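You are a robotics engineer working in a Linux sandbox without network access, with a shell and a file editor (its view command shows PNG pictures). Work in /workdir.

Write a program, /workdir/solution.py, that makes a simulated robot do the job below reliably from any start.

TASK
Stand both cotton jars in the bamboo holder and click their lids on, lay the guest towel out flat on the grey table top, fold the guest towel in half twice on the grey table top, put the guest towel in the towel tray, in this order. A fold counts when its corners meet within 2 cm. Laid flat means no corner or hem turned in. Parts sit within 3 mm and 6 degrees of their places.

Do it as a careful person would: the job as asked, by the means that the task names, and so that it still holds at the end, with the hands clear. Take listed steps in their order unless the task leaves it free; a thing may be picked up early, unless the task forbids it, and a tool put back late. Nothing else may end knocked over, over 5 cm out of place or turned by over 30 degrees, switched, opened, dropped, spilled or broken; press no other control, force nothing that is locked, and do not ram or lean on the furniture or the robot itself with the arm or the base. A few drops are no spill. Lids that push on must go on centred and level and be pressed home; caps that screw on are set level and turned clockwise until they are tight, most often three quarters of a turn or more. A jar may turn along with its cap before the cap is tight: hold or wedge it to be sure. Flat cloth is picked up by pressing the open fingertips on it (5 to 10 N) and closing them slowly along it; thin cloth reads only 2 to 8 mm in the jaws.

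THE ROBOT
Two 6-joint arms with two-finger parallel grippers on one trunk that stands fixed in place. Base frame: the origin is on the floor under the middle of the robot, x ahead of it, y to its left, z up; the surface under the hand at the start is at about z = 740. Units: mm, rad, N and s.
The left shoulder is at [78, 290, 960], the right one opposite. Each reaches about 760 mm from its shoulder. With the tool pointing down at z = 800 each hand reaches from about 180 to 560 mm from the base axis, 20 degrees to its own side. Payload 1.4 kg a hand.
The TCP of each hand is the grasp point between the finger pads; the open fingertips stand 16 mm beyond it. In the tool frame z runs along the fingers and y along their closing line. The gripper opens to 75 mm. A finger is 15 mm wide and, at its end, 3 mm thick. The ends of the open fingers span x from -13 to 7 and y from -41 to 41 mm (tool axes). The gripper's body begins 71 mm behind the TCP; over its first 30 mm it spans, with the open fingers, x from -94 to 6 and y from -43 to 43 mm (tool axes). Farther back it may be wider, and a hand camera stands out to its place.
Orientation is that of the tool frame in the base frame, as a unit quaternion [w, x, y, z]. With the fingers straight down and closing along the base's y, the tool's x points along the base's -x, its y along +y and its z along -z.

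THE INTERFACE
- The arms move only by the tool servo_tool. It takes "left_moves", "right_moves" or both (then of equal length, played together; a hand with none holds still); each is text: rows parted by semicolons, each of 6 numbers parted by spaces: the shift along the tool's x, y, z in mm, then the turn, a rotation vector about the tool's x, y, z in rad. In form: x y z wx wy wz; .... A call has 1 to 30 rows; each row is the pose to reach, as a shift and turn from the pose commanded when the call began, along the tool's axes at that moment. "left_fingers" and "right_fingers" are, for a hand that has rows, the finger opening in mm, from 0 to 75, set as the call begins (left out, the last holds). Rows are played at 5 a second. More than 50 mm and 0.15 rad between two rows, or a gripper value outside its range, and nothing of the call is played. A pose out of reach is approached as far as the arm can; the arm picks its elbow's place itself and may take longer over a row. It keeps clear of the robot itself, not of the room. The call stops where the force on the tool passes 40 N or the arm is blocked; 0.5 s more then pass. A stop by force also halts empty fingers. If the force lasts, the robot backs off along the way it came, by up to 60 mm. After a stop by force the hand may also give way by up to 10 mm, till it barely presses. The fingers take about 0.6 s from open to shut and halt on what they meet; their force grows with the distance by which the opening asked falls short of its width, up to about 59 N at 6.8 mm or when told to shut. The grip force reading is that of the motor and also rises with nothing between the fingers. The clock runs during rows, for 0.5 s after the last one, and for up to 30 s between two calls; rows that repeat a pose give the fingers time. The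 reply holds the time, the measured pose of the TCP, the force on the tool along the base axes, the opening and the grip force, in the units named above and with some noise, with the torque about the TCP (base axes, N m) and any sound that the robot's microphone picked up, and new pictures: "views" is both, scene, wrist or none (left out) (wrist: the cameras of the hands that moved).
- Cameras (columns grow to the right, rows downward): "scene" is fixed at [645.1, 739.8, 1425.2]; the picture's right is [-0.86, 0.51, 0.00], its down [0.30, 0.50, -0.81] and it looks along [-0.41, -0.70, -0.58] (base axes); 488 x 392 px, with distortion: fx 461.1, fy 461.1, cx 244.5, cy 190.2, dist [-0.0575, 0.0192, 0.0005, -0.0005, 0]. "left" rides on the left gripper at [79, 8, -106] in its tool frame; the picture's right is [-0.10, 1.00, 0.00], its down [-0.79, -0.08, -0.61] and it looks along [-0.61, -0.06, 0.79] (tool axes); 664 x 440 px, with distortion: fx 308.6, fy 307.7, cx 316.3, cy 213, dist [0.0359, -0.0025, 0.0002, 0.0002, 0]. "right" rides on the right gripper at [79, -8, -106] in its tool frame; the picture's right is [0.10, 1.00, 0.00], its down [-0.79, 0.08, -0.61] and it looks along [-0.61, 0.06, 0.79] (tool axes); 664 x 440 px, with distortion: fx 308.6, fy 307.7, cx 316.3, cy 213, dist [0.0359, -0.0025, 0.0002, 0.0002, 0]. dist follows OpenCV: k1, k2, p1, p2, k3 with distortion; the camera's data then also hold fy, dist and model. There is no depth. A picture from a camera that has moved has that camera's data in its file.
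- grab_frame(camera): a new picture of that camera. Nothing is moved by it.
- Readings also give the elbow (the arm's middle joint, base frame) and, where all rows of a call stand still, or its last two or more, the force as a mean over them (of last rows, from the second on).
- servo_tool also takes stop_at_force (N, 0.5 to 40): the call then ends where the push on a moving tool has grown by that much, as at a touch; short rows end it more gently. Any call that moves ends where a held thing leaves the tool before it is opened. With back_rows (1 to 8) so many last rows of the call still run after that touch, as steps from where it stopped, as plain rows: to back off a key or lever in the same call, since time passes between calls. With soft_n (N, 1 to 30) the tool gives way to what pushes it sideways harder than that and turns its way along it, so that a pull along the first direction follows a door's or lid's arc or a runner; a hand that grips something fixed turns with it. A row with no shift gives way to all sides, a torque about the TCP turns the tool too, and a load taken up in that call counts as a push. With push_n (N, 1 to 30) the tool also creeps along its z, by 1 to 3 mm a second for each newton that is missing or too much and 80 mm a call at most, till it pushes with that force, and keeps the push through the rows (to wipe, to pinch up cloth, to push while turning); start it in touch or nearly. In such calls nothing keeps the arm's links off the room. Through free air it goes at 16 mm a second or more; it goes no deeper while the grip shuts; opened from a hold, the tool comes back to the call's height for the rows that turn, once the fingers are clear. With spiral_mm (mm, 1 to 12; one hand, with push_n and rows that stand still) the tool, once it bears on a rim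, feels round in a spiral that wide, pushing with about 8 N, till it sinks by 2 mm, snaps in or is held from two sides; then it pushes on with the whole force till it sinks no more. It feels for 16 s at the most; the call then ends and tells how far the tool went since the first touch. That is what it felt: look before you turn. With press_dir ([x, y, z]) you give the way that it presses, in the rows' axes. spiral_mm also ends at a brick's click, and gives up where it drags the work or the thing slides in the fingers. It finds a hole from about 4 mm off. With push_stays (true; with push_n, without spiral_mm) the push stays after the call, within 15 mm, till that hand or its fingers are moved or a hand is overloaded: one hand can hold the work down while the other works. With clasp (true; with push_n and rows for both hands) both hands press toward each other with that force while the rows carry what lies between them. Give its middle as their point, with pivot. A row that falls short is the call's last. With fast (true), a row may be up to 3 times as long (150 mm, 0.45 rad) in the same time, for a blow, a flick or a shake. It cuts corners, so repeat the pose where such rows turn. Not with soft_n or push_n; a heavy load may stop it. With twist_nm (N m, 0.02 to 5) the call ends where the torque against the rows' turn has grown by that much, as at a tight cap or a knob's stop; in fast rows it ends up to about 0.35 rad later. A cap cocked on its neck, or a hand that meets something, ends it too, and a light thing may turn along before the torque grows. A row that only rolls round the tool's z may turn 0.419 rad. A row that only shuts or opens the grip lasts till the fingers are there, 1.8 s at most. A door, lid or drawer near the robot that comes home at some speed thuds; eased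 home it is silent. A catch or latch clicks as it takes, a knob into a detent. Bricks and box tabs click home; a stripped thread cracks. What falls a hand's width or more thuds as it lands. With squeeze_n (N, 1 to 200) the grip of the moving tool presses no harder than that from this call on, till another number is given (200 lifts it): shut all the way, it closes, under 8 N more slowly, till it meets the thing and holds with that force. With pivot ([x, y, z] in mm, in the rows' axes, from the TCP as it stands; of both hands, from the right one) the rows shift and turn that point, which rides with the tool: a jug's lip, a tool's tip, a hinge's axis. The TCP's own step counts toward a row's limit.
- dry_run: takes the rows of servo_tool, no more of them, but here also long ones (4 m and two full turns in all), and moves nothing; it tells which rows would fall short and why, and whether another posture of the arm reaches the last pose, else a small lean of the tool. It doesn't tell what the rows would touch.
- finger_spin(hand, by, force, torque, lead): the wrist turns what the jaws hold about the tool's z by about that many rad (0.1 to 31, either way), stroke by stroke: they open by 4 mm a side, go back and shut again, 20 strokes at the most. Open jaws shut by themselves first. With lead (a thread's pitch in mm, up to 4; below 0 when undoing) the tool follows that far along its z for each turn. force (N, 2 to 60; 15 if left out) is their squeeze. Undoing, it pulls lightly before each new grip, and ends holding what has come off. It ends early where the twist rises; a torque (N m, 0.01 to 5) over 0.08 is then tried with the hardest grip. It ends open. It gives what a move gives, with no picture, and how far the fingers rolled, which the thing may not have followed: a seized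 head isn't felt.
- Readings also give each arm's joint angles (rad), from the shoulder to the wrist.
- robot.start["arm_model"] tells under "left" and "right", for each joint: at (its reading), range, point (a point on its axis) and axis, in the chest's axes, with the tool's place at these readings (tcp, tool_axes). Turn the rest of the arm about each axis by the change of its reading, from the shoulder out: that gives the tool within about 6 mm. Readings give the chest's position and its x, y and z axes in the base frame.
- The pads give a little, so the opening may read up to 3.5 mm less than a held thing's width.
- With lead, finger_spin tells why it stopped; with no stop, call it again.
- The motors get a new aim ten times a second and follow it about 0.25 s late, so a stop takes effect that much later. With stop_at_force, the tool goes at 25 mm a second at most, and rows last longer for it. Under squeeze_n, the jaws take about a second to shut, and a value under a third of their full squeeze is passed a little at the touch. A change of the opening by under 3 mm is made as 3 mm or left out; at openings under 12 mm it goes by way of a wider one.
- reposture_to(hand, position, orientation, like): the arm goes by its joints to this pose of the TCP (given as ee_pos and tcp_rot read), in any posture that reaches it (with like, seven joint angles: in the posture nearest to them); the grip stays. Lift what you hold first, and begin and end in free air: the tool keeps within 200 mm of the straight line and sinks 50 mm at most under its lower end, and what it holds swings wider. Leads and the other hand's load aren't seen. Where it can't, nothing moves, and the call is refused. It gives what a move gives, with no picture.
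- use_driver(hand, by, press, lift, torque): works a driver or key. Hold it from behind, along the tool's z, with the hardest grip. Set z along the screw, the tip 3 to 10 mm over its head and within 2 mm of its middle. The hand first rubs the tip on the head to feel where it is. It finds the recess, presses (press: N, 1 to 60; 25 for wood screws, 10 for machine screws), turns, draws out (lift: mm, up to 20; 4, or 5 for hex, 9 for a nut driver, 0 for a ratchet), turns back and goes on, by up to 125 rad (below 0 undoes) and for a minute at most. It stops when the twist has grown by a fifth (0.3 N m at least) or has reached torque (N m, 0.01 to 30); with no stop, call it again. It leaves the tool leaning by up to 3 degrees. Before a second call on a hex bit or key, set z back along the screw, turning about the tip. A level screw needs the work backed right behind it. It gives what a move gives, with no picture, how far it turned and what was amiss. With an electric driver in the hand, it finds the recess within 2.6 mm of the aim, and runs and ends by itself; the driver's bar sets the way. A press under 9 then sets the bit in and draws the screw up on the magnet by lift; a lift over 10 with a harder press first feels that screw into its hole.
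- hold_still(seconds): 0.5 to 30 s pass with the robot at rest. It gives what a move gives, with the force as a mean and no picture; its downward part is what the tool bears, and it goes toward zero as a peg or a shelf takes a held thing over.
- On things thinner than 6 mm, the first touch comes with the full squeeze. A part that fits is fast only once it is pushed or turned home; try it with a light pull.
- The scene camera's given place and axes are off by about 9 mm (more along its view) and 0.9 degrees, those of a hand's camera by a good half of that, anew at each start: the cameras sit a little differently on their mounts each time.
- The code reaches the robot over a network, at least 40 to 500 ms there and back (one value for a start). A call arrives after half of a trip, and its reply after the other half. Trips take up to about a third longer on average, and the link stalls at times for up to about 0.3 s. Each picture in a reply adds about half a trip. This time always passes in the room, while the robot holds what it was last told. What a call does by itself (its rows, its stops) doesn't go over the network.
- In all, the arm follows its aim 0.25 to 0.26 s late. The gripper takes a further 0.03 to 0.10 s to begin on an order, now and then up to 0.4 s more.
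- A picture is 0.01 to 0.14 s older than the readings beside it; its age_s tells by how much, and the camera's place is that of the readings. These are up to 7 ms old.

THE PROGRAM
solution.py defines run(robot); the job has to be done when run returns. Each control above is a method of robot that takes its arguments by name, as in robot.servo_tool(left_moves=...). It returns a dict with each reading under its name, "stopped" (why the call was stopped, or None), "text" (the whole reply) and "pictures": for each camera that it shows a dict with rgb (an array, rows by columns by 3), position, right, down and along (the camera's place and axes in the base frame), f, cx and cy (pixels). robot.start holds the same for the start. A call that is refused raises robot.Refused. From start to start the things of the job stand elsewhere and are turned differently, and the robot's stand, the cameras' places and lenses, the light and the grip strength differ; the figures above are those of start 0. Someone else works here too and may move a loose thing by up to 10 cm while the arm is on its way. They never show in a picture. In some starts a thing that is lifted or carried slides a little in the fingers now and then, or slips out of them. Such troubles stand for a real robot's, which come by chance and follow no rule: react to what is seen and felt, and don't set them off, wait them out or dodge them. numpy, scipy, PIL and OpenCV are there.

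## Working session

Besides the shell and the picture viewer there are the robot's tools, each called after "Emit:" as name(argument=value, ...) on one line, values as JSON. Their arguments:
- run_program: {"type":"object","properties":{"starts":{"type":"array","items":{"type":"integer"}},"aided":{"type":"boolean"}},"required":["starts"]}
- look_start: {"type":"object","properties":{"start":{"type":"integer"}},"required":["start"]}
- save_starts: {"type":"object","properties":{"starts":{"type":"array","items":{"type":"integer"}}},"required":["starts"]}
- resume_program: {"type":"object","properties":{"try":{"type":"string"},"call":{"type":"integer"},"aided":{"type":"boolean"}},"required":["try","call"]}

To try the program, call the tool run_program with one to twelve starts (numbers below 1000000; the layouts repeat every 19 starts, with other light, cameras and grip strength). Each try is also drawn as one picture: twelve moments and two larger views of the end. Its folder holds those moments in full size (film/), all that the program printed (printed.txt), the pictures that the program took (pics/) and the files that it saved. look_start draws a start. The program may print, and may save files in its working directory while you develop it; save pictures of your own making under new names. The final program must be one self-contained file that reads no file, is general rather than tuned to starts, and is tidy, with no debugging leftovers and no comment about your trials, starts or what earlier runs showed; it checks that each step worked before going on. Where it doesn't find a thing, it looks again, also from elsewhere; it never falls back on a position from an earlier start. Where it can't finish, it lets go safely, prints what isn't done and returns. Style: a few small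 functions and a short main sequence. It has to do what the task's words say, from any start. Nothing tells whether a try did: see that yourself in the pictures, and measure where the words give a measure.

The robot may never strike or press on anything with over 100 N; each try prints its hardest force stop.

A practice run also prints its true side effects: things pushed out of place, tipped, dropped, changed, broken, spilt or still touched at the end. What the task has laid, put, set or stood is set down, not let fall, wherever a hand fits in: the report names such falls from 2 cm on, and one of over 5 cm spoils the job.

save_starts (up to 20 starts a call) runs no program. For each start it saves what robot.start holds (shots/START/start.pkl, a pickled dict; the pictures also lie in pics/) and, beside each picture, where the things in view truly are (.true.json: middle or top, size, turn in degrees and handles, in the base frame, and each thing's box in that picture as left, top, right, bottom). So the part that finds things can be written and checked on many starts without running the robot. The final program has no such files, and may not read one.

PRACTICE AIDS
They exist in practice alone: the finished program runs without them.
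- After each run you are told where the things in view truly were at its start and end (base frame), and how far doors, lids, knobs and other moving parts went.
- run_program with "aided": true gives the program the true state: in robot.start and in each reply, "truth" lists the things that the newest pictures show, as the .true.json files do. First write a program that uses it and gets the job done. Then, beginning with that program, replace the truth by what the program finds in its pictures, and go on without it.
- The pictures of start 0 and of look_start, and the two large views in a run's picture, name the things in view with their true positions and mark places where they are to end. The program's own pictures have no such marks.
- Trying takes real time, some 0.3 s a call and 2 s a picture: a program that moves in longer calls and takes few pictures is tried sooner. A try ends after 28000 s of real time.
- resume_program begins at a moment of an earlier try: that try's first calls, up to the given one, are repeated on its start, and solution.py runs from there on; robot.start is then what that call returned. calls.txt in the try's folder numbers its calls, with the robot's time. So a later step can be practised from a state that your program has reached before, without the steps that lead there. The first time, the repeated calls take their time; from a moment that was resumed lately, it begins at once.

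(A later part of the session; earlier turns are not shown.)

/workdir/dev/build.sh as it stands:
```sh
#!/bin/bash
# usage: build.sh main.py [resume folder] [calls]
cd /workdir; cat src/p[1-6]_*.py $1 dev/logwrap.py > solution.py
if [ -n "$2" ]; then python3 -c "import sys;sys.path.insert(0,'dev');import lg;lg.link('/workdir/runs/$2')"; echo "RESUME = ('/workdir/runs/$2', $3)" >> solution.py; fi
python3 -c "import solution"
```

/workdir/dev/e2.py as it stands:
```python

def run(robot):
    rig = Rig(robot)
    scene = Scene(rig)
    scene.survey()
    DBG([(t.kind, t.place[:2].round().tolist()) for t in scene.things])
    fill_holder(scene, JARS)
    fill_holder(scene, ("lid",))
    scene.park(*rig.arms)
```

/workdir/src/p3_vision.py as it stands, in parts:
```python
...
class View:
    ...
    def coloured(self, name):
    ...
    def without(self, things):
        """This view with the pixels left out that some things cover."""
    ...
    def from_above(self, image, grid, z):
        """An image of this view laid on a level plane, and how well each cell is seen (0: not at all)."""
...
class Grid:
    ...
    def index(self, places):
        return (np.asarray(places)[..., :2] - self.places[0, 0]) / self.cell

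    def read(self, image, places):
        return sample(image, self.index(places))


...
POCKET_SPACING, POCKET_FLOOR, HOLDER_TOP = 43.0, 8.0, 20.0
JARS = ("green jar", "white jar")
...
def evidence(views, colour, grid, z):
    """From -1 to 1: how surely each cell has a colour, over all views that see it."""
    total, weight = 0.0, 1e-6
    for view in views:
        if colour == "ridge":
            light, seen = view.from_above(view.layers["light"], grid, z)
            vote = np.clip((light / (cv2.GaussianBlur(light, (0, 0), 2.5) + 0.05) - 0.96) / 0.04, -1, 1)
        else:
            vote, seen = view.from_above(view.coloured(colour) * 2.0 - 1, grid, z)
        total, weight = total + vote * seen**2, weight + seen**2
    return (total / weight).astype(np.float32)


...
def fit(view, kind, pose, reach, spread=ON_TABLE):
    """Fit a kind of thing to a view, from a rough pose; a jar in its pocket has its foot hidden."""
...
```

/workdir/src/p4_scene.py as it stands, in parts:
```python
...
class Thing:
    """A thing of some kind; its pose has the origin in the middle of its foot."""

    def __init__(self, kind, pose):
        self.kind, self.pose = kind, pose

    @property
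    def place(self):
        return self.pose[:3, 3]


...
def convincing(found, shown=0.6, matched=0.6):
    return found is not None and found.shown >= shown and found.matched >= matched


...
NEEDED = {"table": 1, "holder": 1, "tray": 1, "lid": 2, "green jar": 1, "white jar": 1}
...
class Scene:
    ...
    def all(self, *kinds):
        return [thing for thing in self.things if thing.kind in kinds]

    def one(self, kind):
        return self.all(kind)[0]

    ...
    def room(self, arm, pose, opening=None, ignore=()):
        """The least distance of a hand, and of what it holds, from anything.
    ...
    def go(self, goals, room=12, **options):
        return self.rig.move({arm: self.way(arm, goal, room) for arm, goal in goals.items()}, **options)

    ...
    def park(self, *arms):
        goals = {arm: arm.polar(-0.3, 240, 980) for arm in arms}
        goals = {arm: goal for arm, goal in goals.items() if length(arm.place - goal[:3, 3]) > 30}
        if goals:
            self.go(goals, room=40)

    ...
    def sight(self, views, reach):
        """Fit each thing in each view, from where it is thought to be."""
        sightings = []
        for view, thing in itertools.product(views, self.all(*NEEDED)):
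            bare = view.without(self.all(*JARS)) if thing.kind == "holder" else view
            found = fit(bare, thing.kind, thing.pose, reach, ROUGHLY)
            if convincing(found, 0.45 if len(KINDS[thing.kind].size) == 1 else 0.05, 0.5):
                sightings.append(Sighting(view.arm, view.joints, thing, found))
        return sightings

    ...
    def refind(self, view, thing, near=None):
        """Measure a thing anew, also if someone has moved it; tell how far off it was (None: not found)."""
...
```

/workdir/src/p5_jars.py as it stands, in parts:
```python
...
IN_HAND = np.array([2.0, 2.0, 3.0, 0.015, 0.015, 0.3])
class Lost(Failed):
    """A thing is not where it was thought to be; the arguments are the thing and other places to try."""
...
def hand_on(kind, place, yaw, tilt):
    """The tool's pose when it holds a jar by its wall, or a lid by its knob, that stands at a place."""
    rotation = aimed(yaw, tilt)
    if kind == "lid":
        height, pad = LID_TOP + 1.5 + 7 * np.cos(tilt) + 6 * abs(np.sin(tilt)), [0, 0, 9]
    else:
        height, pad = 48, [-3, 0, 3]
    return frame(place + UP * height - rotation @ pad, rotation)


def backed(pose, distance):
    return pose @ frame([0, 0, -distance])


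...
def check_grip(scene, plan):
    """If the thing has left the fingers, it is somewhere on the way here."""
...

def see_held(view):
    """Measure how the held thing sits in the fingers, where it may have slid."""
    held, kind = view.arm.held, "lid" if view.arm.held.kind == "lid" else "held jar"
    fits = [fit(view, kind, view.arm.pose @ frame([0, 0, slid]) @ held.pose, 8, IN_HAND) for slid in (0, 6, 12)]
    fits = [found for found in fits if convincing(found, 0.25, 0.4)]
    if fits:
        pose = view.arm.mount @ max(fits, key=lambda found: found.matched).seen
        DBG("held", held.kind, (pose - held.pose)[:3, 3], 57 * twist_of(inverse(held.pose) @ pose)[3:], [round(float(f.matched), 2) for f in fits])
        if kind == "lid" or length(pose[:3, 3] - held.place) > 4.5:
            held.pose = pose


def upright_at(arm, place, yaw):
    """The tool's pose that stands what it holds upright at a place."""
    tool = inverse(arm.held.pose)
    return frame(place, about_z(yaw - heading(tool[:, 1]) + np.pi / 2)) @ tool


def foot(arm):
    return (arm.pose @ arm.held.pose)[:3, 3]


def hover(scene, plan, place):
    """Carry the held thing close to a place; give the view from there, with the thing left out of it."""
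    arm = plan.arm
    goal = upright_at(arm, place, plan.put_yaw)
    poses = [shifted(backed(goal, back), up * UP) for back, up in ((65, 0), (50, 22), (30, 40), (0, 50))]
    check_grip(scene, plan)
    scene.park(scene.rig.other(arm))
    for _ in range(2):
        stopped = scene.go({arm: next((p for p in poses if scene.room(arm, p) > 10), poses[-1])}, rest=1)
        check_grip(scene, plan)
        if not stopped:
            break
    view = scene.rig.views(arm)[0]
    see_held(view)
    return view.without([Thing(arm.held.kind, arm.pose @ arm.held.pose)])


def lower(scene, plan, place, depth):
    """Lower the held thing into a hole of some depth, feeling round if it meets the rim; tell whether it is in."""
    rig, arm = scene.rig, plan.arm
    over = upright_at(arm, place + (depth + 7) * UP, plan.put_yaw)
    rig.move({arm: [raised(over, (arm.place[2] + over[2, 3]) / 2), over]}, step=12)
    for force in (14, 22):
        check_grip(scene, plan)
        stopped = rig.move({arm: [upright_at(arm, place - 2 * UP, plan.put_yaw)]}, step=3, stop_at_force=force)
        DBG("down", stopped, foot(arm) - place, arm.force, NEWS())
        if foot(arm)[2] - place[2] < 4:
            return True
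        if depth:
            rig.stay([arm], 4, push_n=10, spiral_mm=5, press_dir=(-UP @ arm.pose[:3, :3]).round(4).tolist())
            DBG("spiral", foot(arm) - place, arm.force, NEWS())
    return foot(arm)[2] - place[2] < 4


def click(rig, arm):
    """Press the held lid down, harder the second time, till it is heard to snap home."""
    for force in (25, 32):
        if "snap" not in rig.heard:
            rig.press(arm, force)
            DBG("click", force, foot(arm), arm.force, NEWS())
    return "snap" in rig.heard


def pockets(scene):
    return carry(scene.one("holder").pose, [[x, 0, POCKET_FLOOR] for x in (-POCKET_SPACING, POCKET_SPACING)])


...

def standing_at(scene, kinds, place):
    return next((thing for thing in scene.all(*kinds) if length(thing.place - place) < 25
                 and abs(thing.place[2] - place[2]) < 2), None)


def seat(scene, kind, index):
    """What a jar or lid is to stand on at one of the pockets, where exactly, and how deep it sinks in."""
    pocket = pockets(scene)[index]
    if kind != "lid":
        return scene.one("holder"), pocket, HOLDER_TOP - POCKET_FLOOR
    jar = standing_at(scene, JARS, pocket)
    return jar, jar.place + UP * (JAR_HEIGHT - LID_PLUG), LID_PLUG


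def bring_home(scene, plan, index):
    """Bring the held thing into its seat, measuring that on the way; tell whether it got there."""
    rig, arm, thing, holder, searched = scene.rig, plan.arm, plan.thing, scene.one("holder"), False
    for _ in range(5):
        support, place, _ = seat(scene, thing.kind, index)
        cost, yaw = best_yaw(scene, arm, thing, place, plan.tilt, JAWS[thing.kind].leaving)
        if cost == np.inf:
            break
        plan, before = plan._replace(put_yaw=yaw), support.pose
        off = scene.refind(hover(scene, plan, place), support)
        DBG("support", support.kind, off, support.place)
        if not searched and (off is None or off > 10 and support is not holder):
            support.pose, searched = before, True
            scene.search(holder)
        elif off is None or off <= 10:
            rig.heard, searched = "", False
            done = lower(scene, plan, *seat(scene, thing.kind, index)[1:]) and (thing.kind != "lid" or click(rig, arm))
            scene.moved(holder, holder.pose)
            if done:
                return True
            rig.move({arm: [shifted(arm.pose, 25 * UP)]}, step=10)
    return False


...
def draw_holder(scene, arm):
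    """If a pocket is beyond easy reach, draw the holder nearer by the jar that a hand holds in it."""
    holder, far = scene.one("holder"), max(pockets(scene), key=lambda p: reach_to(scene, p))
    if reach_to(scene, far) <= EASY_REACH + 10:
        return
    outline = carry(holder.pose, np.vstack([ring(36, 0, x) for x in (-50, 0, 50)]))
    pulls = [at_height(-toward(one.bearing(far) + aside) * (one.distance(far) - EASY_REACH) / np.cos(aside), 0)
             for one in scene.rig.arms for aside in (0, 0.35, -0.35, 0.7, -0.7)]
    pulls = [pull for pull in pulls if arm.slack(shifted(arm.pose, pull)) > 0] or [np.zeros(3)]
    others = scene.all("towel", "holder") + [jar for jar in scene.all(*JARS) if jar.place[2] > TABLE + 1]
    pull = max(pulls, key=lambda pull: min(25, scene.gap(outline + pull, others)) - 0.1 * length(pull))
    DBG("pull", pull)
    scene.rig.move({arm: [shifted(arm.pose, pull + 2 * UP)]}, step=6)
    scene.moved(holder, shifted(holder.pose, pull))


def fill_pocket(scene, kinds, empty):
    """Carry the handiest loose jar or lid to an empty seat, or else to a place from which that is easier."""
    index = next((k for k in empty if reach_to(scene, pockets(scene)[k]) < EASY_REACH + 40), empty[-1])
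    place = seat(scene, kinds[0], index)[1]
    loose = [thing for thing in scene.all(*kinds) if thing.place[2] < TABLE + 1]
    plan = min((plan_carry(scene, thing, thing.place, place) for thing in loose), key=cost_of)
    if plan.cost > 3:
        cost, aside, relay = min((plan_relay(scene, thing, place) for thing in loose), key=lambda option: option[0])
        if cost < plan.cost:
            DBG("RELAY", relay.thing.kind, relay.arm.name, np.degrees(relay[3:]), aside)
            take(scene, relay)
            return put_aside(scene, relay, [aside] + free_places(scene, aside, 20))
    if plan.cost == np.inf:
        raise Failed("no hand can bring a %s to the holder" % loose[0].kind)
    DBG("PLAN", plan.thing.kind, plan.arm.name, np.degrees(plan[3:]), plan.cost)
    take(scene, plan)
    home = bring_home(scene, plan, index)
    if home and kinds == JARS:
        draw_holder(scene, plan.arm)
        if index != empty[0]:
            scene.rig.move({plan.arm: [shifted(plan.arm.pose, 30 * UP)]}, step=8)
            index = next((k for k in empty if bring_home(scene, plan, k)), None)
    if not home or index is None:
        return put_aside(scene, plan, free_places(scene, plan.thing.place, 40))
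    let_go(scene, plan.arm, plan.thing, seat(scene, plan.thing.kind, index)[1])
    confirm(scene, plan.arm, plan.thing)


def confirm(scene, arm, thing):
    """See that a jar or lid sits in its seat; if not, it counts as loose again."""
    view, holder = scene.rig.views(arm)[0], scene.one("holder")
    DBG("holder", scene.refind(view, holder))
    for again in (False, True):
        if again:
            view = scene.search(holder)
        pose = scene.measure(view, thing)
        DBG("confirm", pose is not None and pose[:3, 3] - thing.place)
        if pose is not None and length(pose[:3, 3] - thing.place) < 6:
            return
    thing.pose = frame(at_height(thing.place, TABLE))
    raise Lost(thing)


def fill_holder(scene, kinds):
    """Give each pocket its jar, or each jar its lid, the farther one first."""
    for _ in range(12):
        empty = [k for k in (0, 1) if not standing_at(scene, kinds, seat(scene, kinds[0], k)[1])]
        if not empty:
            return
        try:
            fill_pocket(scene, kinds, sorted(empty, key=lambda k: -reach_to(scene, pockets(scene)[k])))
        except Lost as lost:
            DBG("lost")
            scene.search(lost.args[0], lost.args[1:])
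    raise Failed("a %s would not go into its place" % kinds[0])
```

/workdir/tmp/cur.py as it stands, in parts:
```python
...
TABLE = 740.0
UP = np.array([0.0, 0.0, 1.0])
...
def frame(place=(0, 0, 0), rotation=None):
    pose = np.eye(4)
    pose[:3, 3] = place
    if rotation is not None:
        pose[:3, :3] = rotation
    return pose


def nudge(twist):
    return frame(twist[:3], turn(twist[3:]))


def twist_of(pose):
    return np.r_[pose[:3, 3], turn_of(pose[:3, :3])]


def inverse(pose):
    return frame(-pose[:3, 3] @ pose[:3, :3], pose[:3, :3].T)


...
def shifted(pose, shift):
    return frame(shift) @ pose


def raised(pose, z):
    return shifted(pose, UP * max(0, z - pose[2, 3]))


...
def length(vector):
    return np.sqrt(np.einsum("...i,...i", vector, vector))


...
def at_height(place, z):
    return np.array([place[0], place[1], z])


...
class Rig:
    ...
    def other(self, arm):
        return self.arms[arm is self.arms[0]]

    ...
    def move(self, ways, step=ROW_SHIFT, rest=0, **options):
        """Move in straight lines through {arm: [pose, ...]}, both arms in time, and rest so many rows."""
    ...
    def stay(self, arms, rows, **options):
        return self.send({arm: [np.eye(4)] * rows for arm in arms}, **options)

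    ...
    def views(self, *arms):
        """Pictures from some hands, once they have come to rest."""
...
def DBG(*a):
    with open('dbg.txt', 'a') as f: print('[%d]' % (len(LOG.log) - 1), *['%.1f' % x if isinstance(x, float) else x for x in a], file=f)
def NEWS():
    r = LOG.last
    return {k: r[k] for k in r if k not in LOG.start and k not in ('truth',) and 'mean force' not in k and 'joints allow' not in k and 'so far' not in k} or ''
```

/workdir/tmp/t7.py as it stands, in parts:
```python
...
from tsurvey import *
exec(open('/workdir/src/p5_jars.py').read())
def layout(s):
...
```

```bash
cd /workdir; python3 - <<'E'
import re
def sub(f,a,b,n=1):
    s=open(f).read(); assert s.count(a)>=1,(f,a); open(f,'w').write(s.replace(a,b)) 
p3,p4,p5='src/p3_vision.py','src/p4_scene.py','src/p5_jars.py'
sub(p3,'''            vote = np.clip((light / (cv2.GaussianBlur(light, (0, 0), 2.5) + 0.05) - 0.96) / 0.04, -1, 1)
''','''            vote = np.clip((light / (cv2.GaussianBlur(light, (0, 0), 2.5) + 0.05) - 0.96) / 0.04, -1, 1)
            vote *= 1 - view.from_above(view.coloured("bamboo"), grid, z)[0]
''')
sub(p4,'''    """A thing of some kind; its pose has the origin in the middle of its foot."""

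    def __init__(self, kind, pose):
        self.kind, self.pose = kind, pose
''','''    """A thing of some kind; its pose has the origin in the middle of its foot. Its seat is its pocket's number."""

    def __init__(self, kind, pose):
        self.kind, self.pose, self.seat = kind, pose, None
''')
sub(p4,'''        for view, thing in itertools.product(views, self.all(*NEEDED)):
''','''        for view, thing in itertools.product(views, [thing for thing in self.all(*NEEDED) if thing.seat is None]):
''')
sub(p5,'''        height, pad = 48, [-3, 0, 3]''','''        height, pad = 40 + 8 * abs(np.sin(tilt)), [-3, 0, 3]''')
a=open(p5).read()
i=a.index('def see_held');j=a.index('def upright_at')
a=a[:i]+'''def see_held(view):
    """Measure how the held thing sits in the fingers; tell how far it has slid."""
    arm, lid = view.arm, view.arm.held.kind == "lid"
    near = [[0, 0, z, 0, 0, 0] for z in (0, 6, 12)]
    far = [[x, 0, z, 0, swing, 0] for x in (0, 9, 18) for z in range(0, 42, 7) for swing in (0, 0.2, -0.2)]
    for slides in [near] if lid else [near, far]:
        fits = [fit(view, "lid" if lid else "held jar", arm.pose @ nudge(slide) @ arm.held.pose, 8, IN_HAND) for slide in slides]
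        fits = [found for found in fits if convincing(found, 0.25, 0.36)]
        if fits:
            pose = arm.mount @ max(fits, key=lambda found: found.matched).seen
            slid = length(pose[:3, 3] - arm.held.place)
            DBG("held", arm.held.kind, (pose - arm.held.pose)[:3, 3], 57 * twist_of(inverse(arm.held.pose) @ pose)[3:], [round(float(f.matched), 2) for f in fits])
            if lid or slid > 4.5:
                arm.held.pose = pose
            return slid
    DBG("held UNSEEN", arm.held.kind)
    return 0


'''+a[j:]
i=a.index('def hover');j=a.index('def click')
a=a[:i]+'''def hover(scene, plan, place):
    """Carry the held thing close to a place; give the view from there, less that thing, and how far it has slid."""
    arm = plan.arm
    goal = upright_at(arm, place, plan.put_yaw)
    poses = [shifted(backed(goal, back), up * UP) for back, up in ((65, 0), (50, 22), (30, 40), (0, 50))]
    check_grip(scene, plan)
    scene.park(scene.rig.other(arm))
    for _ in range(2):
        stopped = scene.go({arm: next((p for p in poses if scene.room(arm, p) > 10), poses[-1])}, rest=1)
        check_grip(scene, plan)
        if not stopped:
            break
    view = scene.rig.views(arm)[0]
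    slid = see_held(view)
    return view.without([Thing(arm.held.kind, arm.pose @ arm.held.pose)]), slid


def lower(scene, plan, place, depth):
    """Lower the held thing into a hole of some depth, feeling round if it meets the rim; tell whether it is in."""
    rig, arm = scene.rig, plan.arm
    over = upright_at(arm, place + (depth + 7) * UP, plan.put_yaw)
    rig.move({arm: [raised(over, (arm.place[2] + over[2, 3]) / 2), over]}, step=5, stop_at_force=18)
    DBG("over", rig.stopped, foot(arm) - place, arm.force, NEWS())
    for force in (14, 22):
        check_grip(scene, plan)
        if arm.held.kind != "lid" and see_held(rig.views(arm)[0]) > 8:
            return False
        stopped = rig.move({arm: [upright_at(arm, place - 2 * UP, plan.put_yaw)]}, step=3, stop_at_force=force)
        DBG("down", stopped, foot(arm) - place, arm.force, NEWS())
        if foot(arm)[2] - place[2] < 4 or not depth and stopped:
            return True
        if depth:
            rig.stay([arm], 4, push_n=10, spiral_mm=5, press_dir=(-UP @ arm.pose[:3, :3]).round(4).tolist())
            DBG("spiral", foot(arm) - place, arm.force, NEWS())
    return foot(arm)[2] - place[2] < 4


'''+a[j:]
open(p5,'w').write(a)
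sub(p5,'''def standing_at(scene, kinds, place):
    return next((thing for thing in scene.all(*kinds) if length(thing.place - place) < 25
                 and abs(thing.place[2] - place[2]) < 2), None)
''','''def seated(scene, kinds, index):
    return [thing for thing in scene.all(*kinds) if thing.seat == index]
''')
sub(p5,'''    pocket = pockets(scene)[index]
    if kind != "lid":
        return scene.one("holder"), pocket, HOLDER_TOP - POCKET_FLOOR
    jar = standing_at(scene, JARS, pocket)
''','''    if kind != "lid":
        return scene.one("holder"), pockets(scene)[index], HOLDER_TOP - POCKET_FLOOR
    jar = seated(scene, JARS, index)[0]
''')
sub(p5,'''        off = scene.refind(hover(scene, plan, place), support)
''','''        view, slid = hover(scene, plan, place)
        if slid > 14:
            break
        off = scene.refind(view, support)
''')
sub(p5,'''            hover(scene, plan, place)
            lower(scene, plan, place, 0)
''','''            hover(scene, plan, place)
            if not lower(scene, plan, place, 0):
                lower(scene, plan, place, 0)
''')
sub(p5,'''    loose = [thing for thing in scene.all(*kinds) if thing.place[2] < TABLE + 1]
''','''    loose = seated(scene, kinds, None)
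''')
sub(p5,'''    confirm(scene, plan.arm, plan.thing)
''','''    plan.thing.seat = index
    confirm(scene, plan.arm, plan.thing)
''')
sub(p5,'''    thing.pose = frame(at_height(thing.place, TABLE))
    raise Lost(thing)''','''    thing.pose, thing.seat = frame(at_height(thing.place, TABLE)), None
    raise Lost(thing)''')
sub(p5,'''        empty = [k for k in (0, 1) if not standing_at(scene, kinds, seat(scene, kinds[0], k)[1])]''','''        empty = [k for k in (0, 1) if not seated(scene, kinds, k)]''')
sub(p5,'''[jar for jar in scene.all(*JARS) if jar.place[2] > TABLE + 1]''','''[jar for jar in scene.all(*JARS) if jar.seat is not None]''')
E
dev/build.sh dev/e2.py; grep -n "standing_at" src/*.py
```

```text
(no output)
```

Emit:
run_program(starts=[18,2,4,6,7,8,10,12,13,14,17,37], aided=true)

```text
start 18: the program ran to its end; ended at 203 s after 76 calls; force stops 0; side effects: none; picture: runs/018_start18/film.png
truly, at the start (base frame, mm): bamboo holder middle [494.0, 511.0, 750.0], turned 144.0 degrees; cotton bud jar middle [327.0, 457.0, 775.0], turned -162.0 degrees; cotton pad jar middle [286.0, 268.0, 775.0], turned 21.0 degrees; bamboo lid middle [227.0, 420.0, 754.0], turned -130.0 degrees; bamboo lid middle [268.0, 570.0, 754.0], turned 47.0 degrees; guest towel middle [385.0, 127.0, 758.0], its own corners [[336.0, 100.0, 743.0], [436.0, 29.0, 743.0], [477.0, 271.0, 743.0], [287.0, 108.0, 776.0]], 32% lying open; grey table top top [488.0, 100.0, 740.0], turned -90.0 degrees; tray top [338.0, -275.0, 746.0], turned -90.0 degrees; towel tray middle [338.0, -275.0, 752.0], turned -90.0 degrees
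truly, at the end (base frame, mm): bamboo holder middle [495.0, 511.0, 750.0], turned 145.0 degrees; cotton bud jar middle [531.0, 487.0, 783.0], turned -171.0 degrees; cotton pad jar middle [460.0, 535.0, 783.0], turned 60.0 degrees; bamboo lid middle [460.0, 535.0, 826.0], turned 164.0 degrees; bamboo lid middle [531.0, 487.0, 826.0], turned 15.0 degrees; guest towel middle [385.0, 127.0, 758.0], its own corners [[336.0, 100.0, 743.0], [436.0, 29.0, 743.0], [477.0, 271.0, 743.0], [287.0, 108.0, 776.0]], 32% lying open; grey table top top [488.0, 100.0, 740.0], turned -90.0 degrees; tray top [338.0, -275.0, 746.0], turned -90.0 degrees; towel tray middle [338.0, -275.0, 752.0], turned -90.0 degrees
calls 77 clock 202.8 real 257

start 2: the program ran to its end; ended at 236 s after 106 calls; force stops 0; side effects: none; picture: runs/018_start2/film.png
truly, at the start (base frame, mm): bamboo holder middle [498.0, 174.0, 750.0], turned 20.0 degrees; cotton bud jar middle [340.0, 205.0, 775.0], turned 112.0 degrees; cotton pad jar middle [276.0, 378.0, 775.0], turned 85.0 degrees; bamboo lid middle [457.0, 432.0, 754.0], turned 118.0 degrees; bamboo lid middle [314.0, 112.0, 754.0], turned 47.0 degrees; guest towel middle [356.0, -110.0, 758.0], its own corners [[307.0, -137.0, 743.0], [416.0, -202.0, 743.0], [403.0, 61.0, 743.0], [247.0, -154.0, 773.0]], 33% lying open; grey table top top [538.0, -100.0, 740.0], turned -90.0 degrees; tray top [388.0, -475.0, 746.0], turned -90.0 degrees; towel tray middle [388.0, -475.0, 752.0], turned -90.0 degrees
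truly, at the end (base frame, mm): bamboo holder middle [498.0, 174.0, 750.0], turned 20.0 degrees; cotton bud jar middle [538.0, 188.0, 783.0], turned 117.0 degrees; cotton pad jar middle [457.0, 159.0, 783.0], turned 31.0 degrees; bamboo lid middle [538.0, 188.0, 826.0], turned 87.0 degrees; bamboo lid middle [457.0, 159.0, 826.0], turned 63.0 degrees; guest towel middle [356.0, -110.0, 758.0], its own corners [[307.0, -137.0, 743.0], [416.0, -202.0, 743.0], [403.0, 61.0, 743.0], [247.0, -154.0, 773.0]], 33% lying open; grey table top top [538.0, -100.0, 740.0], turned -90.0 degrees; tray top [388.0, -475.0, 746.0], turned -90.0 degrees; towel tray middle [388.0, -475.0, 752.0], turned -90.0 degrees
calls 107 clock 236.4 real 276

start 4: the program ran to its end; ended at 177 s after 76 calls; force stops 0; side effects: none; picture: runs/018_start4/film.png
truly, at the start (base frame, mm): bamboo holder middle [536.0, 234.0, 750.0], turned 49.0 degrees; cotton bud jar middle [436.0, 80.0, 775.0], turned -23.0 degrees; cotton pad jar middle [416.0, -7.0, 775.0], turned 83.0 degrees; bamboo lid middle [277.0, 77.0, 754.0], turned -22.0 degrees; bamboo lid middle [291.0, 166.0, 754.0], turned 78.0 degrees; guest towel middle [448.0, -186.0, 758.0], its own corners [[393.0, -193.0, 743.0], [462.0, -296.0, 743.0], [579.0, -62.0, 743.0], [335.0, -179.0, 771.0]], 32% lying open; grey table top top [538.0, -200.0, 740.0], turned -90.0 degrees; tray top [388.0, -575.0, 746.0], turned -90.0 degrees
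truly, at the end (base frame, mm): bamboo holder middle [536.0, 234.0, 750.0], turned 49.0 degrees; cotton bud jar middle [563.0, 266.0, 783.0], turned 3.0 degrees; cotton pad jar middle [506.0, 202.0, 783.0], turned 111.0 degrees; bamboo lid middle [563.0, 266.0, 826.0], turned 35.0 degrees; bamboo lid middle [506.0, 202.0, 826.0], turned 96.0 degrees; guest towel middle [448.0, -186.0, 758.0], its own corners [[393.0, -193.0, 743.0], [462.0, -296.0, 743.0], [579.0, -62.0, 743.0], [335.0, -179.0, 771.0]], 32% lying open; grey table top top [538.0, -200.0, 740.0], turned -90.0 degrees; tray top [388.0, -575.0, 746.0], turned -90.0 degrees; towel tray middle [388.0, -575.0, 752.0], turned -90.0 degrees
calls 77 clock 176.9 real 235

start 6: the program ran to its end; ended at 273 s after 98 calls; force stops 0; side effects: none; picture: runs/018_start6/film.png
truly, at the start (base frame, mm): bamboo holder middle [365.0, 491.0, 750.0], turned -101.0 degrees; cotton bud jar middle [275.0, 342.0, 775.0], turned 148.0 degrees; cotton pad jar middle [501.0, 341.0, 775.0], turned 32.0 degrees; bamboo lid middle [197.0, 539.0, 754.0], turned 78.0 degrees; bamboo lid middle [366.0, 319.0, 754.0], turned 154.0 degrees; guest towel middle [395.0, 82.0, 759.0], its own corners [[336.0, 62.0, 743.0], [441.0, -17.0, 743.0], [492.0, 230.0, 743.0], [284.0, 61.0, 779.0]], 31% lying open; grey table top top [488.0, 100.0, 740.0], turned -90.0 degrees; tray top [338.0, -275.0, 746.0], turned -90.0 degrees; towel tray middle [338.0, -275.0, 752.0], turned -90.0 degrees
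truly, at the end (base frame, mm): bamboo holder middle [366.0, 491.0, 750.0], turned -101.0 degrees; cotton bud jar middle [375.0, 534.0, 783.0], turned 173.0 degrees; cotton pad jar middle [358.0, 450.0, 783.0], turned 40.0 degrees; bamboo lid middle [358.0, 450.0, 826.0], turned 59.0 degrees; bamboo lid middle [375.0, 534.0, 826.0], turned -173.0 degrees; guest towel middle [395.0, 82.0, 759.0], its own corners [[336.0, 62.0, 743.0], [441.0, -17.0, 743.0], [492.0, 230.0, 743.0], [284.0, 61.0, 779.0]], 31% lying open; grey table top top [488.0, 100.0, 740.0], turned -90.0 degrees; tray top [338.0, -275.0, 746.0], turned -90.0 degrees; towel tray middle [338.0, -275.0, 752.0], turned -90.0 degrees
calls 99 clock 273.2 real 379

start 7: the program ran to its end; ended at 244 s after 90 calls; force stops 0; side effects: none; picture: runs/018_start7/film.png
truly, at the start (base frame, mm): bamboo holder middle [596.0, 190.0, 750.0], turned 65.0 degrees; cotton bud jar middle [530.0, 389.0, 775.0], turned -25.0 degrees; cotton pad jar middle [336.0, 105.0, 775.0], turned 154.0 degrees; bamboo lid middle [249.0, 41.0, 754.0], turned -154.0 degrees; bamboo lid middle [331.0, 231.0, 754.0], turned 178.0 degrees; guest towel middle [413.0, -127.0, 757.0], its own corners [[357.0, -146.0, 743.0], [448.0, -235.0, 743.0], [534.0, 9.0, 743.0], [287.0, -106.0, 770.0]], 36% lying open; grey table top top [538.0, -100.0, 740.0], turned -90.0 degrees; tray top [388.0, -475.0, 746.0], turned -90.0 degrees; towel tray middle [388.0, -475.0, 752.0], turned -90.0 degrees
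truly, at the end (base frame, mm): bamboo holder middle [601.0, 189.0, 750.0], turned 67.0 degrees; cotton bud jar middle [583.0, 150.0, 783.0], turned -50.0 degrees; cotton pad jar middle [617.0, 228.0, 783.0], turned -177.0 degrees; bamboo lid middle [583.0, 150.0, 826.0], turned -86.0 degrees; bamboo lid middle [617.0, 228.0, 826.0], turned -146.0 degrees; guest towel middle [413.0, -127.0, 757.0], its own corners [[357.0, -146.0, 743.0], [448.0, -235.0, 743.0], [534.0, 9.0, 743.0], [287.0, -106.0, 770.0]], 36% lying open; grey table top top [538.0, -100.0, 740.0], turned -90.0 degrees; tray top [388.0, -475.0, 746.0], turned -90.0 degrees; towel tray middle [388.0, -475.0, 752.0], turned -90.0 degrees
calls 91 clock 243.6 real 302

start 8: the program ran to its end; ended at 260 s after 87 calls; force stops 0; side effects: none; picture: runs/018_start8/film.png
truly, at the start (base frame, mm): bamboo holder middle [527.0, -88.0, 750.0], turned 139.0 degrees; cotton bud jar middle [695.0, -165.0, 775.0], turned 123.0 degrees; cotton pad jar middle [430.0, 44.0, 775.0], turned 41.0 degrees; bamboo lid middle [619.0, -56.0, 754.0], turned 118.0 degrees; bamboo lid middle [545.0, 174.0, 754.0], turned 5.0 degrees; guest towel middle [336.0, -300.0, 758.0], its own corners [[303.0, -246.0, 743.0], [251.0, -368.0, 743.0], [497.0, -365.0, 743.0], [298.0, -191.0, 776.0]], 33% lying open; grey table top top [416.0, -345.0, 740.0], turned -135.0 degrees; towel tray middle [45.0, -504.0, 752.0], turned -135.0 degrees
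truly, at the end (base frame, mm): bamboo holder middle [533.0, -85.0, 750.0], turned 136.0 degrees; cotton bud jar middle [503.0, -55.0, 783.0], turned 143.0 degrees; cotton pad jar middle [564.0, -114.0, 783.0], turned 15.0 degrees; bamboo lid middle [503.0, -55.0, 826.0], turned 112.0 degrees; bamboo lid middle [564.0, -114.0, 826.0], turned -20.0 degrees; guest towel middle [336.0, -300.0, 758.0], its own corners [[303.0, -246.0, 743.0], [251.0, -368.0, 743.0], [497.0, -365.0, 743.0], [298.0, -191.0, 776.0]], 33% lying open; grey table top top [416.0, -345.0, 740.0], turned -135.0 degrees; towel tray middle [45.0, -504.0, 752.0], turned -135.0 degrees
calls 88 clock 260.2 real 351

start 10: the program ran to its end; ended at 262 s after 114 calls; force stops 0; side effects: none; picture: runs/018_start10/film.png
truly, at the start (base frame, mm): bamboo holder middle [490.0, 295.0, 750.0], turned 89.0 degrees; cotton bud jar middle [331.0, 301.0, 775.0], turned -62.0 degrees; cotton pad jar middle [216.0, 346.0, 775.0], turned 2.0 degrees; bamboo lid middle [185.0, 492.0, 754.0], turned 94.0 degrees; bamboo lid middle [388.0, 391.0, 754.0], turned -104.0 degrees; guest towel middle [354.0, -7.0, 758.0], its own corners [[306.0, -39.0, 743.0], [415.0, -108.0, 745.0], [418.0, 162.0, 743.0], [257.0, -40.0, 774.0]], 34% lying open; grey table top top [488.0, 0.0, 740.0], turned -90.0 degrees; tray top [338.0, -375.0, 746.0], turned -90.0 degrees
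truly, at the end (base frame, mm): bamboo holder middle [507.0, 291.0, 750.0], turned 96.0 degrees; cotton bud jar middle [512.0, 248.0, 783.0], turned -52.0 degrees; cotton pad jar middle [503.0, 333.0, 783.0], turned 38.0 degrees; bamboo lid middle [503.0, 333.0, 826.0], turned -3.0 degrees; bamboo lid middle [512.0, 248.0, 826.0], turned -127.0 degrees; guest towel middle [354.0, -7.0, 758.0], its own corners [[306.0, -39.0, 743.0], [415.0, -108.0, 745.0], [418.0, 162.0, 743.0], [257.0, -40.0, 774.0]], 34% lying open; grey table top top [488.0, 0.0, 740.0], turned -90.0 degrees; tray top [338.0, -375.0, 746.0], turned -90.0 degrees; towel tray middle [338.0, -375.0, 752.0], turned -90.0 degrees
calls 115 clock 261.5 real 309

start 12: the program ran to its end; ended at 297 s after 145 calls; force stops 0; side effects: none; picture: runs/018_start12/film.png
truly, at the start (base frame, mm): bamboo holder middle [433.0, 368.0, 750.0], turned 116.0 degrees; cotton bud jar middle [630.0, 295.0, 775.0], turned 174.0 degrees; cotton pad jar middle [303.0, 414.0, 775.0], turned -124.0 degrees; bamboo lid middle [572.0, 474.0, 754.0], turned -154.0 degrees; bamboo lid middle [431.0, 574.0, 754.0], turned -116.0 degrees; guest towel middle [392.0, 48.0, 758.0], its own corners [[335.0, 53.0, 743.0], [379.0, -61.0, 743.0], [552.0, 129.0, 743.0], [283.0, 95.0, 768.0]], 33% lying open; grey table top top [538.0, 50.0, 740.0], turned -90.0 degrees; tray top [388.0, -325.0, 746.0], turned -90.0 degrees; towel tray middle [388.0, -325.0, 752.0], turned -90.0 degrees
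truly, at the end (base frame, mm): bamboo holder middle [437.0, 369.0, 750.0], turned 115.0 degrees; cotton bud jar middle [419.0, 408.0, 783.0], turned -168.0 degrees; cotton pad jar middle [455.0, 330.0, 783.0], turned -146.0 degrees; bamboo lid middle [419.0, 408.0, 826.0], turned -156.0 degrees; bamboo lid middle [455.0, 330.0, 826.0], turned -149.0 degrees; guest towel middle [392.0, 48.0, 758.0], its own corners [[335.0, 53.0, 743.0], [379.0, -61.0, 743.0], [552.0, 129.0, 743.0], [283.0, 95.0, 768.0]], 33% lying open; grey table top top [538.0, 50.0, 740.0], turned -90.0 degrees; tray top [388.0, -325.0, 746.0], turned -90.0 degrees; towel tray middle [388.0, -325.0, 752.0], turned -90.0 degrees
calls 146 clock 297.2 real 383

start 13: the program ran to its end; ended at 234 s after 93 calls; force stops 0; side effects: none; picture: runs/018_start13/film.png
truly, at the start (base frame, mm): bamboo holder middle [537.0, 235.0, 750.0], turned 77.0 degrees; cotton bud jar middle [445.0, 381.0, 775.0], turned -2.0 degrees; cotton pad jar middle [394.0, 156.0, 775.0], turned -144.0 degrees; bamboo lid middle [290.0, 52.0, 754.0], turned 165.0 degrees; bamboo lid middle [236.0, 148.0, 754.0], turned -130.0 degrees; guest towel middle [436.0, -98.0, 758.0], its own corners [[379.0, -95.0, 743.0], [422.0, -212.0, 743.0], [588.0, 24.0, 743.0], [330.0, -61.0, 778.0]], 36% lying open; grey table top top [538.0, -100.0, 740.0], turned -90.0 degrees; tray top [388.0, -475.0, 746.0], turned -90.0 degrees
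truly, at the end (base frame, mm): bamboo holder middle [546.0, 236.0, 750.0], turned 81.0 degrees; cotton bud jar middle [553.0, 278.0, 783.0], turned -17.0 degrees; cotton pad jar middle [538.0, 194.0, 783.0], turned -137.0 degrees; bamboo lid middle [553.0, 278.0, 826.0], turned -135.0 degrees; bamboo lid middle [538.0, 194.0, 826.0], turned -57.0 degrees; guest towel middle [436.0, -98.0, 758.0], its own corners [[379.0, -95.0, 743.0], [422.0, -212.0, 743.0], [588.0, 24.0, 743.0], [330.0, -61.0, 778.0]], 36% lying open; grey table top top [538.0, -100.0, 740.0], turned -90.0 degrees; tray top [388.0, -475.0, 746.0], turned -90.0 degrees; towel tray middle [388.0, -475.0, 752.0], turned -90.0 degrees
calls 94 clock 233.9 real 326

start 14: the program ran to its end; ended at 220 s after 110 calls; force stops 0; side effects: none; picture: runs/018_start14/film.png
truly, at the start (base frame, mm): bamboo holder middle [449.0, 291.0, 750.0], turned 106.0 degrees; cotton bud jar middle [249.0, 228.0, 775.0], turned -94.0 degrees; cotton pad jar middle [694.0, 150.0, 775.0], turned 37.0 degrees; bamboo lid middle [290.0, 355.0, 754.0], turned 132.0 degrees; bamboo lid middle [275.0, 103.0, 754.0], turned 80.0 degrees; guest towel middle [484.0, -90.0, 759.0], its own corners [[427.0, -85.0, 743.0], [477.0, -197.0, 743.0], [632.0, -8.0, 743.0], [369.0, -44.0, 761.0]], 32% lying open; tray top [388.0, -475.0, 746.0], turned -90.0 degrees; towel tray middle [388.0, -475.0, 752.0], turned -90.0 degrees
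truly, at the end (base frame, mm): bamboo holder middle [447.0, 289.0, 750.0], turned 105.0 degrees; cotton bud jar middle [457.0, 247.0, 783.0], turned -79.0 degrees; cotton pad jar middle [694.0, 150.0, 775.0], turned 37.0 degrees; bamboo lid middle [290.0, 355.0, 754.0], turned 132.0 degrees; bamboo lid middle [275.0, 103.0, 754.0], turned 80.0 degrees; guest towel middle [484.0, -90.0, 759.0], its own corners [[427.0, -85.0, 743.0], [477.0, -197.0, 743.0], [632.0, -8.0, 743.0], [369.0, -44.0, 761.0]], 32% lying open; grey table top top [538.0, -100.0, 740.0], turned -90.0 degrees; tray top [388.0, -475.0, 746.0], turned -90.0 degrees; towel tray middle [388.0, -475.0, 752.0], turned -90.0 degrees; pack of toilet rolls middle [788.0, 420.0, 840.0], turned -95.0 degrees
Failed('a green jar would not go into its place') ['fill_holder']
calls 111 clock 219.4 real 266

start 17: the program ran to its end; ended at 206 s after 76 calls; force stops 0; side effects: none; picture: runs/018_start17/film.png
truly, at the start (base frame, mm): bamboo holder middle [502.0, 500.0, 750.0], turned -74.0 degrees; cotton bud jar middle [475.0, 239.0, 775.0], turned 97.0 degrees; cotton pad jar middle [337.0, 282.0, 775.0], turned 61.0 degrees; bamboo lid middle [599.0, 256.0, 754.0], turned -35.0 degrees; bamboo lid middle [279.0, 175.0, 754.0], turned -79.0 degrees; guest towel middle [404.0, 33.0, 758.0], its own corners [[347.0, 11.0, 743.0], [436.0, -78.0, 743.0], [520.0, 171.0, 743.0], [295.0, 40.0, 780.0]], 35% lying open; grey table top top [538.0, 0.0, 740.0], turned -90.0 degrees; tray top [388.0, -375.0, 746.0], turned -90.0 degrees; towel tray middle [388.0, -375.0, 752.0], turned -90.0 degrees
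truly, at the end (base frame, mm): bamboo holder middle [503.0, 499.0, 750.0], turned -74.0 degrees; cotton bud jar middle [514.0, 457.0, 783.0], turned 124.0 degrees; cotton pad jar middle [492.0, 539.0, 783.0], turned 95.0 degrees; bamboo lid middle [492.0, 539.0, 826.0], turned -1.0 degrees; bamboo lid middle [514.0, 457.0, 826.0], turned 2.0 degrees; guest towel middle [404.0, 33.0, 758.0], its own corners [[347.0, 11.0, 743.0], [436.0, -78.0, 743.0], [520.0, 171.0, 743.0], [295.0, 40.0, 780.0]], 35% lying open; grey table top top [538.0, 0.0, 740.0], turned -90.0 degrees; tray top [388.0, -375.0, 746.0], turned -90.0 degrees; towel tray middle [388.0, -375.0, 752.0], turned -90.0 degrees
calls 77 clock 206.1 real 278

start 37: the program ran to its end; ended at 219 s after 85 calls; force stops 0; side effects: none; picture: runs/018_start37/film.png
truly, at the start (base frame, mm): bamboo holder middle [494.0, 511.0, 750.0], turned 144.0 degrees; cotton bud jar middle [327.0, 457.0, 775.0], turned -162.0 degrees; cotton pad jar middle [286.0, 268.0, 775.0], turned 21.0 degrees; bamboo lid middle [227.0, 420.0, 754.0], turned -130.0 degrees; bamboo lid middle [268.0, 570.0, 754.0], turned 47.0 degrees; guest towel middle [385.0, 127.0, 758.0], its own corners [[336.0, 100.0, 743.0], [436.0, 29.0, 743.0], [477.0, 271.0, 743.0], [287.0, 108.0, 776.0]], 32% lying open; grey table top top [488.0, 100.0, 740.0], turned -90.0 degrees; tray top [338.0, -275.0, 746.0], turned -90.0 degrees; towel tray middle [338.0, -275.0, 752.0], turned -90.0 degrees
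truly, at the end (base frame, mm): bamboo holder middle [497.0, 512.0, 750.0], turned 145.0 degrees; cotton bud jar middle [533.0, 487.0, 783.0], turned -170.0 degrees; cotton pad jar middle [461.0, 536.0, 783.0], turned 61.0 degrees; bamboo lid middle [461.0, 536.0, 826.0], turned 164.0 degrees; bamboo lid middle [533.0, 487.0, 826.0], turned 15.0 degrees; guest towel middle [385.0, 127.0, 758.0], its own corners [[336.0, 100.0, 743.0], [436.0, 29.0, 743.0], [477.0, 271.0, 743.0], [287.0, 108.0, 776.0]], 32% lying open; grey table top top [488.0, 100.0, 740.0], turned -90.0 degrees; tray top [338.0, -275.0, 746.0], turned -90.0 degrees; towel tray middle [338.0, -275.0, 752.0], turned -90.0 degrees
calls 86 clock 218.8 real 312
```

```bash
cd /workdir; for s in 14 12 2 10; do echo == $s; grep -v "^\[[0-9]*\] \(take\|at grip\)" runs/018_start$s/dbg.txt | cut -c1-150 | tail -n +2 | head -44; done
```

```text
== 14
[18] PLAN white jar left [  0.  -21.1  -6.7] 0.7
[27] held white jar [-3.1  0.2 -1.1] [-0.3 -0.6 -0. ] [0.6]
[27] support holder 1.0 [437.8 294.6 740. ]
[28] over False [ 1.6  1.  20.3] [-1.7  0.1  1.3] 
[29] held white jar [ 4.5 -0.2 -4.9] [ 0.   2.3 -2.1] [0.37, 0.36]
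[30] down True [-3.3  1.3 15.9] [ 5.5 -0.6  3.7] {'stopped in row 7 (left hand)': "the force on the tool changed by as much as was asked; the commande
[31] spiral [-10.7  -1.9   5.1] [ 5.9 -1.7  3.2] {'the left tool went since the first touch': [-7.4, -3.9, -10.8], 'stopped in row 4 (left hand)': 'it
[32] held white jar [-4.   1.   1.8] [ 0.6 -2.1 -3.3] [0.4]
[33] down False [-10.1  -0.8   3.3] [-5.1  1.2 10.8] 
[36] holder 1.6
[36] confirm [-2.5 -2.   0. ]
[36] PLAN green jar left [ 45.  -12.9   5.5] 1.7
[41] lost
[43] PLAN green jar left [ 45.  -13.2   5.5] 1.7
[48] lost
[50] PLAN green jar left [ 45.  -13.1   5.5] 1.6
[55] lost
[57] PLAN green jar left [ 45.  -13.2   5.5] 1.7
[62] lost
[64] PLAN green jar left [ 45.  -13.1   5.5] 1.6
[69] lost
[71] PLAN green jar left [ 45.  -13.1   5.5] 1.6
[76] lost
[78] PLAN green jar left [ 45.  -13.1   5.5] 1.6
[80] lost
[82] PLAN green jar left [ 45.  -13.2   5.5] 1.6
[87] lost
[89] PLAN green jar left [ 45.  -13.2   5.5] 1.6
[94] lost
[96] PLAN green jar left [ 45.  -13.2   5.5] 1.6
[101] lost
[103] PLAN green jar left [ 45.  -13.1   5.5] 1.6
[108] lost
== 12
[18] PLAN green jar left [ 0.  26.   4.3] 0.0
[27] held green jar [-1.5 -0.1 -4.1] [ 0.9 -2.4 -0.1] [0.62, 0.6, 0.6]
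[27] support holder 1.6 [424.1 367.8 740. ]
[28] over False [-0.6  0.1 20. ] [-6.7 -0.6  0.8] 
[29] held green jar [ 6.3 -0.  -7.7] [-0.4  0.5 -1.1] [0.49, 0.45, 0.46]
[32] held green jar [-7.8 -0.1  3.5] [ 1.2 -3.   5.7] [0.65, 0.42]
[32] support holder 1.3 [424.6 366.7 740. ]
[33] over False [ 0.6  0.8 21.6] [-0.5 -0.3  0.6] 
[34] held green jar [ 5.  -0.6  3.3] [-2.3  4.3 -8.8] [0.47, 0.47, 0.47]
[35] down False [-2.6 -0.2 -0.7] [6.2 0.7 0.2] 
[38] holder 1.3
[38] confirm False
[40] confirm [0.2 1.2 0. ]
[40] PLAN white jar left [30.  -0.6 17. ] 1.0
[45] lost
[47] PLAN white jar left [30.  -0.7 17. ] 1.0
[52] lost
[54] PLAN white jar left [30.  -0.6 17. ] 1.0
[59] lost
[61] PLAN white jar left [30.  -0.6 17. ] 1.0
[66] lost
[68] PLAN white jar left [30.  -0.6 17. ] 1.0
[73] lost
[75] PLAN white jar left [30.  -0.7 17. ] 1.0
[80] lost
[82] PLAN white jar left [30.  -0.6 17.1] 1.0
[87] lost
[89] PLAN white jar left [30.  -0.6 17.1] 1.0
[94] lost
[96] PLAN white jar left [30.  -0.6 17.1] 1.0
[104] held white jar [-6.4 -0.2  5.2] [-0.2  0.   1.3] [0.61]
[104] support holder 0.6 [425.9 368.5 740. ]
[105] over False [-1.8 -0.1 18.3] [ 0.4 -0.6  1.7] 
[106] held white jar [ 6.  -0.3 -4.7] [ 0.3  0.9 17.6] [0.6, 0.6]
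[107] down True [-0.1  0.9  0.8] [ 0.1 -0.7  2.4] {'stopped in row 8 (left hand)': "the force on the tool changed by as much as was asked; the command
[110] holder 3.8
[110] confirm [0.5 0.6 0. ]
[110] PLAN lid left [10.  37.2  4.4] 0.3
[118] held lid [-1.2 -0.1 -1.1] [-0.  -0.4  0.2] [0.95, 0.96, 0.96]
[118] support green jar None [446.9 329.5 748. ]
[124] held lid [-0.1 -0.1  0. ] [-0.1 -0.3 -1.2] [0.99, 0.99, 0.96]
[124] support green jar 1.2 [446.8 330.8 748. ]
[125] over False [-0.8 -1.2 13.6] [0.2 0.7 1.3] 
[126] down False [ 0.  -0.6  0.6] [-0.4  0.2  6.6] 
== 2
[18] PLAN white jar left [ 10.  -18.2 -12.8] 0.6
[27] held white jar [-2.3  0.3 -0. ] [ 0.5 -2.3  0.5] [0.5]
[27] support holder 0.3 [506.6 174.7 740. ]
[28] over False [-0.3 -0.4 20.2] [-0.2 -0.3  1.4] 
[29] held white jar [-2.4  0.1  0. ] [ 0.4 -2.2 -0.7] [0.52, 0.44, 0.47]
[30] down False [-0.  -0.5 -0.4] [ 7.2 -1.3  5.1] 
[33] holder 1.4
[33] confirm [ 0.9 -1.9  0. ]
[33] PLAN green jar left [  0.   19.3 -49.2] 0.5
[41] held green jar [-0.9 -0.1 -2.2] [ 0.5 -2.5  1.5] [0.7, 0.67, 0.69]
[41] support holder 2.0 [506.5 175.  740. ]
[42] over False [ 0.3 -0.3 18.7] [ 1.1 -0.6  1.3] 
[43] held green jar [ 5.3  0.8 -5. ] [ 0.2  0.2 22.4] [0.51, 0.48, 0.48]
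[44] down False [-2.3  2.4  2.9] [-5.   2.1  8.9] 
[47] holder 1.4
[47] confirm False
[49] confirm False
[49] lost
[51] PLAN green jar left [ 20.  -19.1 -19.1] 1.7
[53] lost
[55] PLAN green jar left [ 20.  -19.3 -19.1] 1.7
[57] lost
[59] PLAN green jar left [ 20.  -19.3 -19.2] 1.7
[61] lost
[63] PLAN green jar left [ 10.  -19.4  -4.2] 1.7
[71] held green jar [ 0.5  0.  -9.7] [-0.9 -2.2 -5.9] [0.65, 0.68, 0.68]
[71] support holder 0.6 [507.9 173.7 740. ]
[72] over False [ 0.   0.4 20.9] [0.3 0.  1.1] 
[73] held green jar [ 0.3 -0.2 -1.5] [-0.3 -0.7 -1. ] [0.69, 0.54]
[74] down False [-0.3  0.3  0.3] [-2.4  1.3  6. ] 
[77] holder 1.6
[77] confirm [-2.7 -1.   0. ]
[77] PLAN lid left [ 20.   18.1 -12.8] 0.7
[85] held lid [ 0.9 -0.3 -0.6] [-1.2  0.7 -4.1] [0.92, 0.91, 0.92]
[85] support white jar 1.2 [547.4 188.3 748. ]
[86] over False [ 0.2 -0.3 14.2] [-0.1 -0.1  1.1] 
[87] down False [-0.3 -0.5  0.7] [-2.6  0.3  4.5] 
[88] click 25 [547.  186.4 812.4] [-8.2  1.6 -0.8] {'heard': 'snap'}
[91] holder None
[91] confirm [-1.2 -1.3  0. ]
[91] PLAN lid left [ 10.  -35.6 -19.1] 0.3
[99] held lid [ 0.4  0.1 -1.3] [-0.2 -0.5 -4.7] [0.89, 0.89, 0.9]
[99] support green jar 2.7 [465.  157.9 748. ]
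[100] over False [ 0.2  1.1 13.8] [-1.4 -0.6  1.2] 
== 10
[18] PLAN white jar left [ 0.   0.5 -6.1] 0.3
[27] held white jar [19.2 -5.1 39.9] [-4.3 16.1 -3. ] [0.56, 0.52, 0.54, 0.61, 0.6, 0.51, 0.52, 0.6, 0.62, 0.61]
[29] held UNSEEN white jar
[30] over False [-1.3  0.3  7. ] [ 1.3 -0.6  0.5] 
[31] held UNSEEN white jar
[32] down False [0.3 0.7 0.2] [-1.8 -0.6  8.1] 
[34] PLAN white jar left [ 0.   0.2 -6.1] 0.3
[42] held white jar [-1.7 -0.4 -2. ] [-0.3 -0.6  5.2] [0.69]
[42] support holder 14.8 [510.2 290.9 740. ]
[44] held white jar [-1.7 -0.2 -2. ] [-0.3 -0.7 -1.1] [0.62, 0.62, 0.53]
[44] support holder 0.4 [509.8 291.  740. ]
[45] over False [-0.6 -0.1 19.9] [-3.2  0.7 -0.6] 
[46] held white jar [ 5.4  0.9 -5.5] [ 0.6  2.2 14.1] [0.52, 0.46, 0.5]
[47] down False [-3.1  0.7  3.5] [5.2 0.  9.1] 
[50] holder 2.4
[50] confirm [ 4.  -0.5  0. ]
[50] PLAN green jar left [-10.   16.4 -85.6] 1.9
[52] lost
[54] PLAN green jar left [-10.   16.2 -85.7] 1.9
[59] lost
[63] PLAN green jar left [  0.  -28.4   4.4] 1.9
[71] held green jar [-0.1  0.3 -2.5] [-1.3 -2.1 -0.5] [0.87, 0.86, 0.86]
[71] support holder 0.8 [511.5 290.8 740. ]
[72] over False [-1.   0.  19.3] [ 4.4  0.5 -1.3] 
[73] held green jar [ 3.9  1.  -4.3] [-0.  -0.7 -8.2] [0.67, 0.47, 0.46]
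[74] down False [-0.9  0.9  1.1] [-5.5 -0.2  4.7] 
[77] holder 0.7
[77] confirm False
[79] confirm [-1.1  1.2  0. ]
[79] PLAN lid left [10.  15.5 -6.5] 0.3
[87] held lid [ 1.4  0.1 -1. ] [-0.2  0.2 -1.2] [1.0, 0.99, 0.99]
[87] support white jar 3.3 [516.8 248.7 748. ]
[88] over False [-1.4 -0.9 14.8] [-2.7  1.4  2. ] 
[89] down False [-0.  -0.5  1.1] [ 3.3 -0.7  6. ] 
[90] click 25 [517.1 248.4 812.9] [-7.1  0.4 -1.5] {'heard': 'snap'}
[93] holder 0.8
[93] confirm [ 0.5 -0.7  0. ]
[93] PLAN lid left [ 10.  101.2   4.3] 1.6
[101] held lid [ 1.3  0.  -1.3] [-0.3  0.   3.7] [1.0, 1.0, 1.0]
[101] support green jar None [507.1 333.6 748. ]
[107] held lid [ 0.1 -0.  -0.1] [-0.2 -0.1 -0.4] [1.0, 1.0, 1.0]
[107] support green jar 0.0 [507.1 333.6 748. ]
[108] over False [-0.6 -0.2 14.3] [3.3 0.4 1.3] 
[109] down False [0.4 0.3 1.2] [4.9 0.4 8.1] 
```

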